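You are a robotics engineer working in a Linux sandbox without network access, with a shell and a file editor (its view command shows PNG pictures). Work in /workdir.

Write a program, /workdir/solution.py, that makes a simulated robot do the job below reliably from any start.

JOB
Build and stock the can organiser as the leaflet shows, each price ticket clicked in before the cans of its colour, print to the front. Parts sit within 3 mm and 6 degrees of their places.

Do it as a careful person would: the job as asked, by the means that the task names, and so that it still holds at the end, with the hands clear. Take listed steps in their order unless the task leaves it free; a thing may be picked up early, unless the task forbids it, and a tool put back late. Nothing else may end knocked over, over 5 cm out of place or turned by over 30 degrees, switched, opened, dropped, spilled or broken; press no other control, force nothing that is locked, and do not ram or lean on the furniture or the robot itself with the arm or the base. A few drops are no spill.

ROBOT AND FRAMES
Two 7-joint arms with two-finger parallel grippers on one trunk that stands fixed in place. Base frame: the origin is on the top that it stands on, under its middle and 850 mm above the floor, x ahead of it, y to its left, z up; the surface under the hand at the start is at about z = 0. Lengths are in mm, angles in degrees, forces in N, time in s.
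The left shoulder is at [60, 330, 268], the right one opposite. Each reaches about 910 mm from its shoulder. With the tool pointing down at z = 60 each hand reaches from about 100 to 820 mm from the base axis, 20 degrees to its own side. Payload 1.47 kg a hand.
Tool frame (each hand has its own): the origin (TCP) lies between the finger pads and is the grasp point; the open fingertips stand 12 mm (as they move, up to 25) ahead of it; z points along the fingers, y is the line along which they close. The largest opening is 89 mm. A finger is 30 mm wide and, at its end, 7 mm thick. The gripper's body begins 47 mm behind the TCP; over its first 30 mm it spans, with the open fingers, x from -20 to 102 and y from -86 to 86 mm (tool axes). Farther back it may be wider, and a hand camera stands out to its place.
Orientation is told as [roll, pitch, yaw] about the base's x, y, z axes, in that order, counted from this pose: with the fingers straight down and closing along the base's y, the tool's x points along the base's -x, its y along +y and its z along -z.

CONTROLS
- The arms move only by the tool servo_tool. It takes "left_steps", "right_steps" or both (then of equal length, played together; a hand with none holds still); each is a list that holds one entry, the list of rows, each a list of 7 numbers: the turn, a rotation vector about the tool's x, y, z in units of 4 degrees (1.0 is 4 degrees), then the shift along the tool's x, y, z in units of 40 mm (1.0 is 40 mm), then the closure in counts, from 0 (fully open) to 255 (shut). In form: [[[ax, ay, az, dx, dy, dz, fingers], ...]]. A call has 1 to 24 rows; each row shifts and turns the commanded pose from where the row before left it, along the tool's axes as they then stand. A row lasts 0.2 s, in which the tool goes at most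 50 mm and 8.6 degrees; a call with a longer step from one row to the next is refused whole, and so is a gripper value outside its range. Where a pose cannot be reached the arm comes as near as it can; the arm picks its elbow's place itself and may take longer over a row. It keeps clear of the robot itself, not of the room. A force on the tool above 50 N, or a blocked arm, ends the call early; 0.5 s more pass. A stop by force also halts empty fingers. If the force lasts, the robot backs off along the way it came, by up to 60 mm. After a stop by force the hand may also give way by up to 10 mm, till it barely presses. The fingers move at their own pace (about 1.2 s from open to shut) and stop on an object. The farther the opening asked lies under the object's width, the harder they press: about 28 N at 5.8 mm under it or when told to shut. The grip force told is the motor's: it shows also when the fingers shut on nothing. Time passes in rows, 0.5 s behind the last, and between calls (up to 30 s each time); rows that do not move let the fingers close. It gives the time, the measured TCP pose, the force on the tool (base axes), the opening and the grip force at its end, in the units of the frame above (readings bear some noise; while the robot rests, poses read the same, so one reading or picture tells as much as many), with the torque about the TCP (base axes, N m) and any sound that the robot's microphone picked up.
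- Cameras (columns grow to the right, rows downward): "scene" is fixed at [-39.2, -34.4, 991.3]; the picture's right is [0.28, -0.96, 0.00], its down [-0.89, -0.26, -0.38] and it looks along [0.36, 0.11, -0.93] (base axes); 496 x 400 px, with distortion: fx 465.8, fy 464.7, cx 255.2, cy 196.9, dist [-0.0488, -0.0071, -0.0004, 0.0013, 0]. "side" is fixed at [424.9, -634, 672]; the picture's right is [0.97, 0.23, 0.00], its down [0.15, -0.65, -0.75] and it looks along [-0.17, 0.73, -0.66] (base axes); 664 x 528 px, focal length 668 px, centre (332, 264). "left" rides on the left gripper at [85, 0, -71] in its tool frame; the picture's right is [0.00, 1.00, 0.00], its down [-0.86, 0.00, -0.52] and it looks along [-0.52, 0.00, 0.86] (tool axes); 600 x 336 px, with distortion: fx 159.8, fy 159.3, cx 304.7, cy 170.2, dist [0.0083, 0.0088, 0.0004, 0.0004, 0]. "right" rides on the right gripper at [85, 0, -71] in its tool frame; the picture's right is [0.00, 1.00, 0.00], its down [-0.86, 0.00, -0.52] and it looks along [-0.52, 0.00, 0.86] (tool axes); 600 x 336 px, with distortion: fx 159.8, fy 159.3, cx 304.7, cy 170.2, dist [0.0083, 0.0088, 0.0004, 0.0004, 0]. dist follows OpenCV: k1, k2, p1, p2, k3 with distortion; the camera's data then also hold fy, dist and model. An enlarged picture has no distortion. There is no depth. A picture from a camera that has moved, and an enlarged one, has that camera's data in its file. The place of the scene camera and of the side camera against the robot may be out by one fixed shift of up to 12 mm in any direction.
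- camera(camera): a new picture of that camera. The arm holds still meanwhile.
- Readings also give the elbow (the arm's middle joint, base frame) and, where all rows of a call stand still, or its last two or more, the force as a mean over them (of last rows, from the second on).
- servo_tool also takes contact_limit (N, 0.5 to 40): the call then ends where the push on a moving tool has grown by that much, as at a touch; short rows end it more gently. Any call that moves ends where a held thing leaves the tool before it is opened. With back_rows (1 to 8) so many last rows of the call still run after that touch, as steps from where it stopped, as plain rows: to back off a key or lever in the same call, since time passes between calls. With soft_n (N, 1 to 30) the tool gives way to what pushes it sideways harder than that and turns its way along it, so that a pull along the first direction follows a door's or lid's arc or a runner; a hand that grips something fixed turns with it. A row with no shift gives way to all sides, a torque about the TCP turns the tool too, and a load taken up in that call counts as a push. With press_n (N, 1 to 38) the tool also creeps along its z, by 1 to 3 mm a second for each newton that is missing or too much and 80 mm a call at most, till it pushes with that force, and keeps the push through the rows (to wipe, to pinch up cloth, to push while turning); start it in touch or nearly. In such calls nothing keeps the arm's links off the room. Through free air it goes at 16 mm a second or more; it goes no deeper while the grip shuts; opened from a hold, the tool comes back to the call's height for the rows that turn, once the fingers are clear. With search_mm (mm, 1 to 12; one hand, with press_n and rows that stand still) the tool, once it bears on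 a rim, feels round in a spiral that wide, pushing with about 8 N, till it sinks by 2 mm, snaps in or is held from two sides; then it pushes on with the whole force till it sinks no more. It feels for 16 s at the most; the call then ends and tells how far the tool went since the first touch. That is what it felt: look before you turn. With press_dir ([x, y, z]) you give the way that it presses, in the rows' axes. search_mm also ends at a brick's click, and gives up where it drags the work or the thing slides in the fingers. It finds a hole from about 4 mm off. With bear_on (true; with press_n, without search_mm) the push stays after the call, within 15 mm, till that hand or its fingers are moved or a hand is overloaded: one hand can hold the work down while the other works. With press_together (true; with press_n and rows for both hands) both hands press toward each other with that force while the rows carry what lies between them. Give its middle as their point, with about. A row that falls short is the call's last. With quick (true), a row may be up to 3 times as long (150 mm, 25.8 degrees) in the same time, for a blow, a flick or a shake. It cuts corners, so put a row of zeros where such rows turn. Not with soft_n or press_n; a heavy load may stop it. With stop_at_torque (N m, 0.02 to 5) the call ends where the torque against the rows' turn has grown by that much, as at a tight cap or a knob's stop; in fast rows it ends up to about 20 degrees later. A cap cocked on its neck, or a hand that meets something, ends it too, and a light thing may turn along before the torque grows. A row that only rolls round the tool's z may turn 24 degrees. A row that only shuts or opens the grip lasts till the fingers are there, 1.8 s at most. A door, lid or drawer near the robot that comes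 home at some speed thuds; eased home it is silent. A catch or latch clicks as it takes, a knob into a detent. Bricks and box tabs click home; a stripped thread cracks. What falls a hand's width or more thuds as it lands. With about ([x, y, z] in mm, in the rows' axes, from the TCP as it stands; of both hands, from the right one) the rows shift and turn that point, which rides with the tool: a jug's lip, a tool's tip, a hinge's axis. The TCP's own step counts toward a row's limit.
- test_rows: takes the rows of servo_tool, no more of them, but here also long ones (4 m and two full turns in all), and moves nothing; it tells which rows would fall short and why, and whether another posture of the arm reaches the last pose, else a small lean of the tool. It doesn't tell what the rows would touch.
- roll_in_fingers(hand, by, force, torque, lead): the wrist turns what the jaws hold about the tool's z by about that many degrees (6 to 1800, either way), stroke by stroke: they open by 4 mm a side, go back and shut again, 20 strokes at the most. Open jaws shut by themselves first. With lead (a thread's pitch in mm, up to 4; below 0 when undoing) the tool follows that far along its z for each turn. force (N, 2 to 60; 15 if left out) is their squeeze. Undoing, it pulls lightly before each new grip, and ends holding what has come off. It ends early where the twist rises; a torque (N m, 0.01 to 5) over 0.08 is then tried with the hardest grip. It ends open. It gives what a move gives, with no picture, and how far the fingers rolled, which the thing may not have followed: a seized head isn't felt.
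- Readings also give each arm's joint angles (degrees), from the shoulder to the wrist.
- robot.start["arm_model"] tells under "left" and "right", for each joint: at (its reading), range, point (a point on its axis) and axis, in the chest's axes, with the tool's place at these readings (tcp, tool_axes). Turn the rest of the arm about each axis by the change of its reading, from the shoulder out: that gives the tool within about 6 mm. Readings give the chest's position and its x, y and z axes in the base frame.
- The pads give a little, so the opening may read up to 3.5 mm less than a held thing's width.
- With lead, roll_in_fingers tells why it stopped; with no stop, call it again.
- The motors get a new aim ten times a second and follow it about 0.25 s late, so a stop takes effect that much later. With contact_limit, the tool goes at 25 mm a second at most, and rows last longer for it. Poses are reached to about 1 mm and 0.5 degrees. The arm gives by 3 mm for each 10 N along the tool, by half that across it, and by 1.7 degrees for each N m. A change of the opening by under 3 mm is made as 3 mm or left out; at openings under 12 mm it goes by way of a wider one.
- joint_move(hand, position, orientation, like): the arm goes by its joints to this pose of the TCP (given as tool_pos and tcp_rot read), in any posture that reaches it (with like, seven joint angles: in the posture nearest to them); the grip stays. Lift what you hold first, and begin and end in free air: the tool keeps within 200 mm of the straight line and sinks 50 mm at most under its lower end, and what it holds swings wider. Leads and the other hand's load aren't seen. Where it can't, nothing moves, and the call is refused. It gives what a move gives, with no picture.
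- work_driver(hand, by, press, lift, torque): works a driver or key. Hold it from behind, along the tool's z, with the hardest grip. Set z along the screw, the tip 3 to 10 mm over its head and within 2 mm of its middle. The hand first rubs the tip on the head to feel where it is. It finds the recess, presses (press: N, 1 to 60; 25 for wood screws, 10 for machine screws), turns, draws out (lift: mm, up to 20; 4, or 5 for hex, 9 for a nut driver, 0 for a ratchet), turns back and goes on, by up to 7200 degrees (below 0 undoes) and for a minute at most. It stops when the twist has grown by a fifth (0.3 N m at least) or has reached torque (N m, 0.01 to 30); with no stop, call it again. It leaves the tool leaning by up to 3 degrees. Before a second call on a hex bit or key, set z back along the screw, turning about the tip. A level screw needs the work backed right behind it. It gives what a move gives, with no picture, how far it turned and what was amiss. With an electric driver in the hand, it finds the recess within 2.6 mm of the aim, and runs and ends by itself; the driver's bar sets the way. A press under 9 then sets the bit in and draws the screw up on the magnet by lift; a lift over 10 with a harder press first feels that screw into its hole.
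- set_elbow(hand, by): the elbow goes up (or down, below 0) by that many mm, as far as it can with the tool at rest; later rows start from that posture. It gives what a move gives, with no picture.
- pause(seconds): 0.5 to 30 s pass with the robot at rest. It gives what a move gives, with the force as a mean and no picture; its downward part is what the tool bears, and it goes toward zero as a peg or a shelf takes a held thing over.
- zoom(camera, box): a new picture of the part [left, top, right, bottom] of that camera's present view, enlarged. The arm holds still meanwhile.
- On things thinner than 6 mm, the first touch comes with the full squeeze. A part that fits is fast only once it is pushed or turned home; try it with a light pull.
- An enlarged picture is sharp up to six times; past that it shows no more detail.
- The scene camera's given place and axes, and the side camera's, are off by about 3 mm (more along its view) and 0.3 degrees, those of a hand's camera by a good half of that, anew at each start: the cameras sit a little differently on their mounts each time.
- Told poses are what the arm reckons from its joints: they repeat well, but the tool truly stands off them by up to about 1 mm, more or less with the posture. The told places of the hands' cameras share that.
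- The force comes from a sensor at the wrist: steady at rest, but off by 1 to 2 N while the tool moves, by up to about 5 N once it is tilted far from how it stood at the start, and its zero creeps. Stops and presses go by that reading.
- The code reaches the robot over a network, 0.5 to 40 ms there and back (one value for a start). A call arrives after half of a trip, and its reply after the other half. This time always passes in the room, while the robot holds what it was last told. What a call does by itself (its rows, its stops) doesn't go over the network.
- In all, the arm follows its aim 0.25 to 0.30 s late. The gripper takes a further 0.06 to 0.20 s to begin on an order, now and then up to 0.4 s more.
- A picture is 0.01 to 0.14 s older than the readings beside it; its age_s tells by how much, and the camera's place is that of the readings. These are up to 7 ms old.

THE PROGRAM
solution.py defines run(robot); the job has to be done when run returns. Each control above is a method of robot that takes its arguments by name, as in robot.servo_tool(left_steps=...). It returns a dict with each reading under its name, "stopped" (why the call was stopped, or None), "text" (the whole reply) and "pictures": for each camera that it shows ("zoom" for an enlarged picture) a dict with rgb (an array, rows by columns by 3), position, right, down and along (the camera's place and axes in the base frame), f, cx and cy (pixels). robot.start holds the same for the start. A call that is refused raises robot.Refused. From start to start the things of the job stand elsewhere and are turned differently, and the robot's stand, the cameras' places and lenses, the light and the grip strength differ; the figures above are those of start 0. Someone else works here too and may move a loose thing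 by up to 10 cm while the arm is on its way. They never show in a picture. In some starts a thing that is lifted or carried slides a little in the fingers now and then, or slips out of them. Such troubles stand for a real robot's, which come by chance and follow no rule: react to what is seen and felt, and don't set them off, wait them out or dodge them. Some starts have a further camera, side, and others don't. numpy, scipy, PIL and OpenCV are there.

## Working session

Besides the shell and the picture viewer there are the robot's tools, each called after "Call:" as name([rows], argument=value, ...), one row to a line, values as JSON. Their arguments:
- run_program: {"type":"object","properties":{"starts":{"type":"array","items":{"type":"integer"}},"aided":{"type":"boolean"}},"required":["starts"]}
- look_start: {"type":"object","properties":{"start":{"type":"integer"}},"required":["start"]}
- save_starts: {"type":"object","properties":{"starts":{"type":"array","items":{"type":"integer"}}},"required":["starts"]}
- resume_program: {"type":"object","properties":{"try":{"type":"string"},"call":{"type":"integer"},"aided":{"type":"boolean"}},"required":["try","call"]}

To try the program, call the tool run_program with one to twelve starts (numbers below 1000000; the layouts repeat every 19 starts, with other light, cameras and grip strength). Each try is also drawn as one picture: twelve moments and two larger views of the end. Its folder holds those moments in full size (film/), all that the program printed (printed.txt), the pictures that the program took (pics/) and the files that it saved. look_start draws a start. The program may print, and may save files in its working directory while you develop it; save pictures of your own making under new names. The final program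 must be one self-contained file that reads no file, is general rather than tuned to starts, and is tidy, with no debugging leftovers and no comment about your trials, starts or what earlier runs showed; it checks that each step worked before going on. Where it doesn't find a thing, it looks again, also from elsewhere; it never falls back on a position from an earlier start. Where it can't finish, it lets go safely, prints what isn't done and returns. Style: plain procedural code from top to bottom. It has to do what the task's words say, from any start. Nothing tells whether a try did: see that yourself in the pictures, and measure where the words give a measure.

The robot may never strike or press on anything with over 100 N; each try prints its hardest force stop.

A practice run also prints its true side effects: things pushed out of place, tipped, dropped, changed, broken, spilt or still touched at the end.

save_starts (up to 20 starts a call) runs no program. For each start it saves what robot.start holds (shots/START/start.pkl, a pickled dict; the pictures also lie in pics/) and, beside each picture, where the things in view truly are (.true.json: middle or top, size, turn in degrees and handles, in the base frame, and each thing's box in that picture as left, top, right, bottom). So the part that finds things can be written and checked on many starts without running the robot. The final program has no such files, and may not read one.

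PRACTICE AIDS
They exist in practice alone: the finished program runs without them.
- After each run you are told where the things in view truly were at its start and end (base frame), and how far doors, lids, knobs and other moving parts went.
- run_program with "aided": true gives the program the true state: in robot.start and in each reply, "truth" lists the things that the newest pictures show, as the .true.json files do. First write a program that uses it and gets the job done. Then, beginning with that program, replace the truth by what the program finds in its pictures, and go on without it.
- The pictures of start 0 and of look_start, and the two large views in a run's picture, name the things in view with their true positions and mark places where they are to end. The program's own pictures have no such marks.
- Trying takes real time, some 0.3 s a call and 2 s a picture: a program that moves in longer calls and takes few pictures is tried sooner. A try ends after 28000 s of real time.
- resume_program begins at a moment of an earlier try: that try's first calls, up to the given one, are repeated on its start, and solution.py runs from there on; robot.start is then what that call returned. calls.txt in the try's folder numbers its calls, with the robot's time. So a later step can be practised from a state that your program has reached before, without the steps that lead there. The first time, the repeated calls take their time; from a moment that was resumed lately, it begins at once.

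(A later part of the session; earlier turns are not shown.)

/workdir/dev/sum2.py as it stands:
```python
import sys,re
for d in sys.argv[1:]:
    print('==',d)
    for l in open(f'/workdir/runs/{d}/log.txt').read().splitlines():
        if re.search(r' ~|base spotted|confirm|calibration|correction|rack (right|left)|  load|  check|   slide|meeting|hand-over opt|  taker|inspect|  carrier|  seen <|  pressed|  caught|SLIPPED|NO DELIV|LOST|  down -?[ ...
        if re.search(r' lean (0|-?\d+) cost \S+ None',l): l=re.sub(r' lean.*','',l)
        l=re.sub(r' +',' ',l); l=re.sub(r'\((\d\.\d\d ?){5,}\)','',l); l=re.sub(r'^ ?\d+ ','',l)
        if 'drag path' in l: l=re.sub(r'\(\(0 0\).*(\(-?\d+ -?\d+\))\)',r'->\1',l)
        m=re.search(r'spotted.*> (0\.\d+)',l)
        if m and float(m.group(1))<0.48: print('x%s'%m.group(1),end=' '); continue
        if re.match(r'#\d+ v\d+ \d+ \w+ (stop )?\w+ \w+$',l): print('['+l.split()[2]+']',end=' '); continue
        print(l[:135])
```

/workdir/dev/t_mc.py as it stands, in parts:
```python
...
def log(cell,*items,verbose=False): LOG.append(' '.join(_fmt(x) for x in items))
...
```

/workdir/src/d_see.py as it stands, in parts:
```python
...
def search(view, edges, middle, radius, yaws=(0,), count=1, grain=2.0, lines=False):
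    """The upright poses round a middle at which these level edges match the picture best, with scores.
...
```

```bash
cd /workdir && python3 dev/sum2.py 034_start1 034_start6 | grep -v 'drag path' | cut -c1-170 | head -190
```

```text
== 034_start1
[0] [1] [2] #125 v32 FORCED DROP slot 87.3 (-3.1 1.4 0.01)
[2] #129 v33 seen None 0.23 False False true d(-29.5 4.0 -5.5) yaw 0 tilt 48
#149 v38 spotted tall stop red <228.3 241.8 22.1|-94.3> 0.89 tilt 48.0 true d(-0.20 -0.60 -0.80) yaw 0 tilt 48 
#149 v38 2 tall stop red right lean (fallen 3.0 0 52 6.3 23) cost 51.9 None
#162 v39 reached -5.3 (0.20 -0.70 0.00)
#179 v39 HANDED OVER False
#191 v39 HANDED OVER False
#202 v39 HANDED OVER False
#213 v39 HANDED OVER False
#223 v39 HANDED OVER False
#232 v39 HANDED OVER False
#241 v39 HANDED OVER False
#250 v39 HANDED OVER False
#259 v39 HANDED OVER False
#260 v39 TROUBLE 2 the tall stop does not go into its place
[3] #280 v40 STOP servo_tool stopped in row 5 (left hand): the held thing left the tool; the commanded pose is now the measured one
[3] [4] #327 v45 FORCED DROP outer <242.5 412.0 30.0|-86.6>
#334 v47 spotted low stop green <241.9 403.5 30.8|-93.1> 0.72 tilt 65.0 true d(0.80 -0.90 -1.2) yaw 1 tilt 65 
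#334 v47 4 low stop green right lean (fallen 20.0 0 4 14.5 12) cost 31.6 None
#345 v48 reached -0.16 (1.0 -0.90 -0.40)
[5] [6] [7] #419 v60 FORCED DROP slot 92.0 (1.2 2.5 -0.00)
[7] #423 v61 seen None 0.37 False False true d(-11.0 -18.6 -20.5) yaw -1 tilt 90
#438 v66 spotted divider white <334.4 338.3 19.2|-4.8> 0.91 tilt 93.2 true d(0.40 0.10 0.10) yaw 0 tilt 90 
[7] #457 v70 8 divider white left lean (fallen 0.00 2 55 9.3 7) cost 51.4 None
#464 v71 reached -2.4 (0.00 0.70 1.2)
#468 v71 STOP servo_tool stopped in row 5 (left hand): the held thing left the tool; the commanded pose is now the measured one
#468 v71 HEARD thud
#485 v75 spotted divider white <334.9 346.5 18.9|-4.2> 0.96 tilt 86.4 true d(-0.30 -0.10 -2.2) yaw 0 tilt 90 
#485 v75 8 divider white left lean (fallen 0.00 2 55 8.4 7) cost 51.5 None
#492 v76 reached -4.5 (0.20 0.80 0.40)
#507 v76 HANDED OVER True
#520 v79 TROUBLE 9 no hand can bring a white divider to its place
[16] #540 v83 17 ticket orange left lean (fallen 25.0 0 7.4 3.1 11) cost 56.3 None
#555 v84 HEARD thud
#557 v84 FORCED DROP slot 125.0 (1.5 0.60 0.00)
#557 v84 17 ticket orange left lean (fallen 25.0 0 7.4 4.1 12) cost 54.5 None
#561 v85 seen None 0.00 False False 
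#581 v90 spotted ticket orange <126.6 -275.3 5.6|-87.9> 0.76 tilt 91.9 
#581 v90 17 ticket orange right lean drag cost 19.9 None
#585 v91 seen None 0.00 False False 
#604 v96 spotted ticket orange <124.4 -275.6 3.1|93.5> 0.83 tilt 78.8 
#604 v96 17 ticket orange left lean drag cost 15.5 None
#609 v97 seen None 0.00 False False 
#632 v102 spotted ticket orange <124.2 -275.9 2.4|94.1> 0.85 tilt 78.7 
#632 v102 17 ticket orange left lean drag cost 15.8 None
#636 v103 seen None 0.00 False False 
#659 v108 spotted ticket orange <124.3 -275.9 2.3|93.6> 0.81 tilt 79.4 
#659 v108 17 ticket orange left lean drag cost 15.9 None
#663 v109 seen None 0.00 False False 
#686 v114 spotted ticket orange <124.4 -275.8 2.7|94.4> 0.82 tilt 79.3 
#686 v114 17 ticket orange right lean drag cost 19.4 None
#695 v115 seen None 0.00 False False 
#714 v120 spotted ticket orange <124.3 -275.8 3.0|93.6> 0.80 tilt 78.9 
#714 v120 17 ticket orange left lean drag cost 15.7 None
#718 v121 seen None 0.00 False False 
#741 v126 spotted ticket orange <124.4 -275.7 3.3|93.7> 0.82 tilt 80.4 
#741 v126 17 ticket orange left lean drag cost 15.2 None
#745 v127 seen None 0.00 False False 
#768 v132 spotted ticket orange <124.1 -276.2 2.2|94.0> 0.82 tilt 80.3 
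#768 v132 17 ticket orange left lean drag cost 16.2 None
#772 v133 seen None 0.00 False False 
#795 v138 spotted ticket orange <124.7 -275.6 3.4|93.9> 0.83 tilt 79.5 
#795 v138 17 ticket orange left lean drag cost 14.6 None
#799 v139 seen None 0.00 False False 
#822 v144 spotted ticket orange <124.4 -275.8 3.0|94.3> 0.80 tilt 79.9 
#822 v144 17 ticket orange right lean drag cost 19.1 None
#830 v145 seen None 0.00 False False 
#849 v150 spotted ticket orange <124.4 -275.7 3.4|92.9> 0.83 tilt 79.7 
[18] #874 v154 end 2918.8
== 034_start6
[0] [1] #104 v28 FORCED DROP gap <419.0 394.2 32.0|-82.3>
#116 v32 spotted tall stop red <428.9 390.4 13.2|86.5> 0.92 tilt 90.5 true d(-0.40 0.50 -0.90) yaw 0 tilt 90 
[1] #136 v36 TROUBLE 2 no hand can bring a red tall stop to its place
[3] #149 v37 FORCED DROP slot 80.0 (3.4 0.29 -0.01)
[3] [4] [5] [6] [7] [8] #267 v58 FORCED DROP outer <431.2 605.8 30.0|-2.2>
#277 v61 spotted divider white <424.3 623.3 19.2|176.8> 0.93 tilt 108.2 true d(-0.50 0.30 -0.20) yaw 0 tilt 108 
#298 v65 9 divider white left lean drag cost 16.9 None
#305 v66 on the part 0.52 (-0.40 0.00 0.90)
#308 v66 dragged (24.8 -48.0 -4.1) (-1.2 -0.20 7.4)
#322 v69 spotted divider white <431.9 626.7 16.1|177.8> 0.95 tilt 104.4 true d(0.30 -0.50 -0.50) yaw 0 tilt 105 
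#322 v69 9 divider white left lean drag cost 3.4 None
#328 v70 on the part -12.4 (-0.60 -1.6 4.6)
#331 v70 dragged (-7.7 -35.8 -0.20) (3.9 12.3 9.2)
#343 v73 spotted divider white <431.4 618.3 2.9|173.5> 0.92 tilt 90.8 true d(-0.00 -0.70 -0.60) yaw 0 tilt 90 
#343 v73 9 divider white left lean drag cost 10.1 None
#349 v74 on the part -1.3 (0.10 -0.90 0.70)
#352 v74 dragged (-6.7 -38.1 0.00) (3.9 11.4 12.0)
#364 v77 spotted divider white <426.7 585.5 3.2|174.5> 0.84 tilt 91.2 true d(0.10 0.10 -0.70) yaw 0 tilt 90 
#364 v77 9 divider white left lean drag cost 2.1 None
#370 v78 on the part -0.71 (-0.10 -1.1 1.0)
#372 v78 dragged (22.5 -20.2 -0.30) (-3.3 2.6 7.8)
#384 v81 spotted divider white <443.3 578.8 3.1|175.3> 0.79 tilt 91.3 true d(-0.10 -0.20 -0.60) yaw 0 tilt 90 
#384 v81 9 divider white left lean (fallen 15.0 2 55 0.90 4) cost 74.4 None
#391 v82 reached 13.2 (-0.10 -0.50 1.2)
#391 v82 GRIP FAILED 13.2 <440.4 606.6 38.5|-4.8> 66.6
#392 v82 9 divider white left lean (fallen 0.00 2 55 0.74 6) cost 65.5 None
#398 v83 reached 13.5 (0.10 0.30 1.0)
#398 v83 GRIP FAILED 13.5 <445.8 607.4 35.4|175.3> 65.9
#399 v83 9 divider white left lean drag cost 1.7 None
#406 v84 on the part -0.19 (0.00 -0.60 0.50)
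#408 v84 dragged (-20.3 0.80 -0.20) (3.0 -0.20 7.6)
#419 v87 spotted divider white <422.9 580.3 2.7|175.2> 0.78 tilt 90.9 true d(0.20 0.30 -0.40) yaw 0 tilt 90 
#419 v87 9 divider white left lean (fallen 35.0 1 55 1.4 2) cost 79.6 None
#426 v88 reached 13.6 (-0.90 -1.5 1.9)
#426 v88 GRIP FAILED 13.6 <430.8 607.2 40.5|175.0> 66.9
#427 v88 9 divider white left lean (fallen 35.0 1 55 1.2 2) cost 80.0 None
#433 v89 reached 13.7 (-0.70 -1.0 1.9)
#433 v89 GRIP FAILED 13.7 <430.5 607.7 40.3|-4.8> 66.9
#434 v89 9 divider white left lean drag cost 2.5 None
#441 v90 on the part -0.60 (0.20 -0.70 0.50)
#443 v90 dragged (23.2 -21.4 -0.10) (-1.9 2.1 6.6)
#455 v93 spotted divider white <438.6 579.0 3.1|175.2> 0.79 tilt 91.5 true d(-0.50 -0.40 -0.60) yaw 0 tilt 90 
#455 v93 9 divider white left lean (fallen 15.0 2 55 0.72 4) cost 75.0 None
#462 v94 reached 13.0 (-0.50 -0.50 2.1)
#462 v94 GRIP FAILED 13.0 <435.5 608.3 38.5|175.1> 66.9
#463 v94 9 divider white left lean drag cost 1.4 None
#470 v95 on the part -0.26 (0.30 -1.1 0.70)
#472 v95 dragged (-20.7 -19.0 -0.10) (2.4 3.4 9.0)
#484 v98 spotted divider white <438.0 579.4 3.1|175.4> 0.77 tilt 91.4 true d(0.20 0.20 -0.60) yaw 0 tilt 90 
[16] #498 v100 base <327.1 257.8 18.0|-5.5> moved (3.6 1.3) 0.22
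[17] [18] #554 v109 FORCED DROP slot 96.3 (2.3 1.1 0.00)
[18] #558 v110 seen None 0.00 False False 
#573 v115 spotted ticket black <249.9 -40.2 38.9|-168.3> 0.64 tilt 89.8 
#573 v115 18 ticket black right lean drag cost 0.01 None
#579 v116 on the part 8.2 (-0.20 0.70 -0.10)
#581 v116 dragged (-24.2 -0.20 -1.8) (-2.0 0.00 5.2)
#595 v120 spotted ticket black <208.6 -42.1 13.8|2.6> 0.50 tilt 106.8 
#595 v120 18 ticket black left lean (fallen 35.8 1 47.8 7.5 8) cost 50.6 None
#608 v121 reached -0.52 (0.90 -1.1 0.90)
#625 v121 HANDED OVER True
#635 v123 down 12.6 0 (0.60 0.00 0.90) ()
#643 v123 STOP servo_tool stopped in row 1 (right hand): the force on the tool passed its limit at 79 N (the readings are from after th
#663 v127 spotted ticket black <239.0 297.3 15.9|86.5> 0.48 tilt 14.9 true d(36.4 14.3 7.4) yaw 0 tilt 0 
#675 v131 spotted ticket black <238.4 286.5 9.7|84.9> 0.53 tilt 10.7 
#675 v131 18 ticket black right lean drag cost 11.0 None
#684 v132 seen None 0.40 False False 
#705 v137 spotted ticket black <239.1 287.8 13.2|84.5> 0.48 tilt 10.4 
#705 v137 18 ticket black right lean drag cost 0.91 None
#714 v138 seen None 0.40 False False 
x0.47 #747 v147 spotted ticket black <237.7 291.9 6.5|91.1> 0.55 tilt 10.6 
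#747 v147 18 ticket black right lean drag cost 1.1 None
#756 v148 seen None 0.30 False False 
x0.47 #789 v157 spotted ticket black <237.3 293.0 5.8|89.7> 0.52 tilt 9.6 
#789 v157 18 ticket black right lean drag cost 1.1 None
#798 v158 seen None 0.35 False False 
#819 v163 spotted ticket black <239.7 296.1 16.4|86.5> 0.49 tilt 13.2 true d(36.4 14.7 6.9) yaw 0 tilt 0 
#819 v163 18 ticket black right lean drag cost 2.0 None
#828 v164 seen None 0.25 False False true d(36.4 14.7 6.9) yaw 0 tilt 0
#849 v169 spotted ticket black <239.3 294.9 16.3|86.9> 0.56 tilt 14.9 true d(36.5 15.7 7.0) yaw 0 tilt 0 
#849 v169 18 ticket black right lean drag cost 2.8 None
#858 v170 seen None 0.33 False False true d(36.5 15.7 7.0) yaw 0 tilt 0
#879 v175 spotted ticket black <239.3 296.3 16.0|86.3> 0.53 tilt 13.5 true d(36.6 14.7 7.2) yaw 0 tilt 0 
#879 v175 18 ticket black right lean drag cost 2.4 None
#888 v176 seen None 0.27 False False true d(36.6 14.7 7.2) yaw 0 tilt 0
#909 v181 spotted ticket black <252.8 335.7 24.8|-179.7> 0.52 tilt 117.9 true d(25.8 -32.5 12.9) yaw 85 tilt 0 
#909 v181 18 ticket black right lean (fallen 9.5 1 47.8 1.5 2) cost 63.6 None
#919 v182 seen None 0.40 False False true d(25.8 -32.5 12.9) yaw 85 tilt 0
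#940 v187 spotted ticket black <252.8 335.8 24.2|179.9> 0.50 tilt 118.6 true d(26.1 -32.5 13.6) yaw 86 tilt 0 
#943 v187 end 2893.9
```

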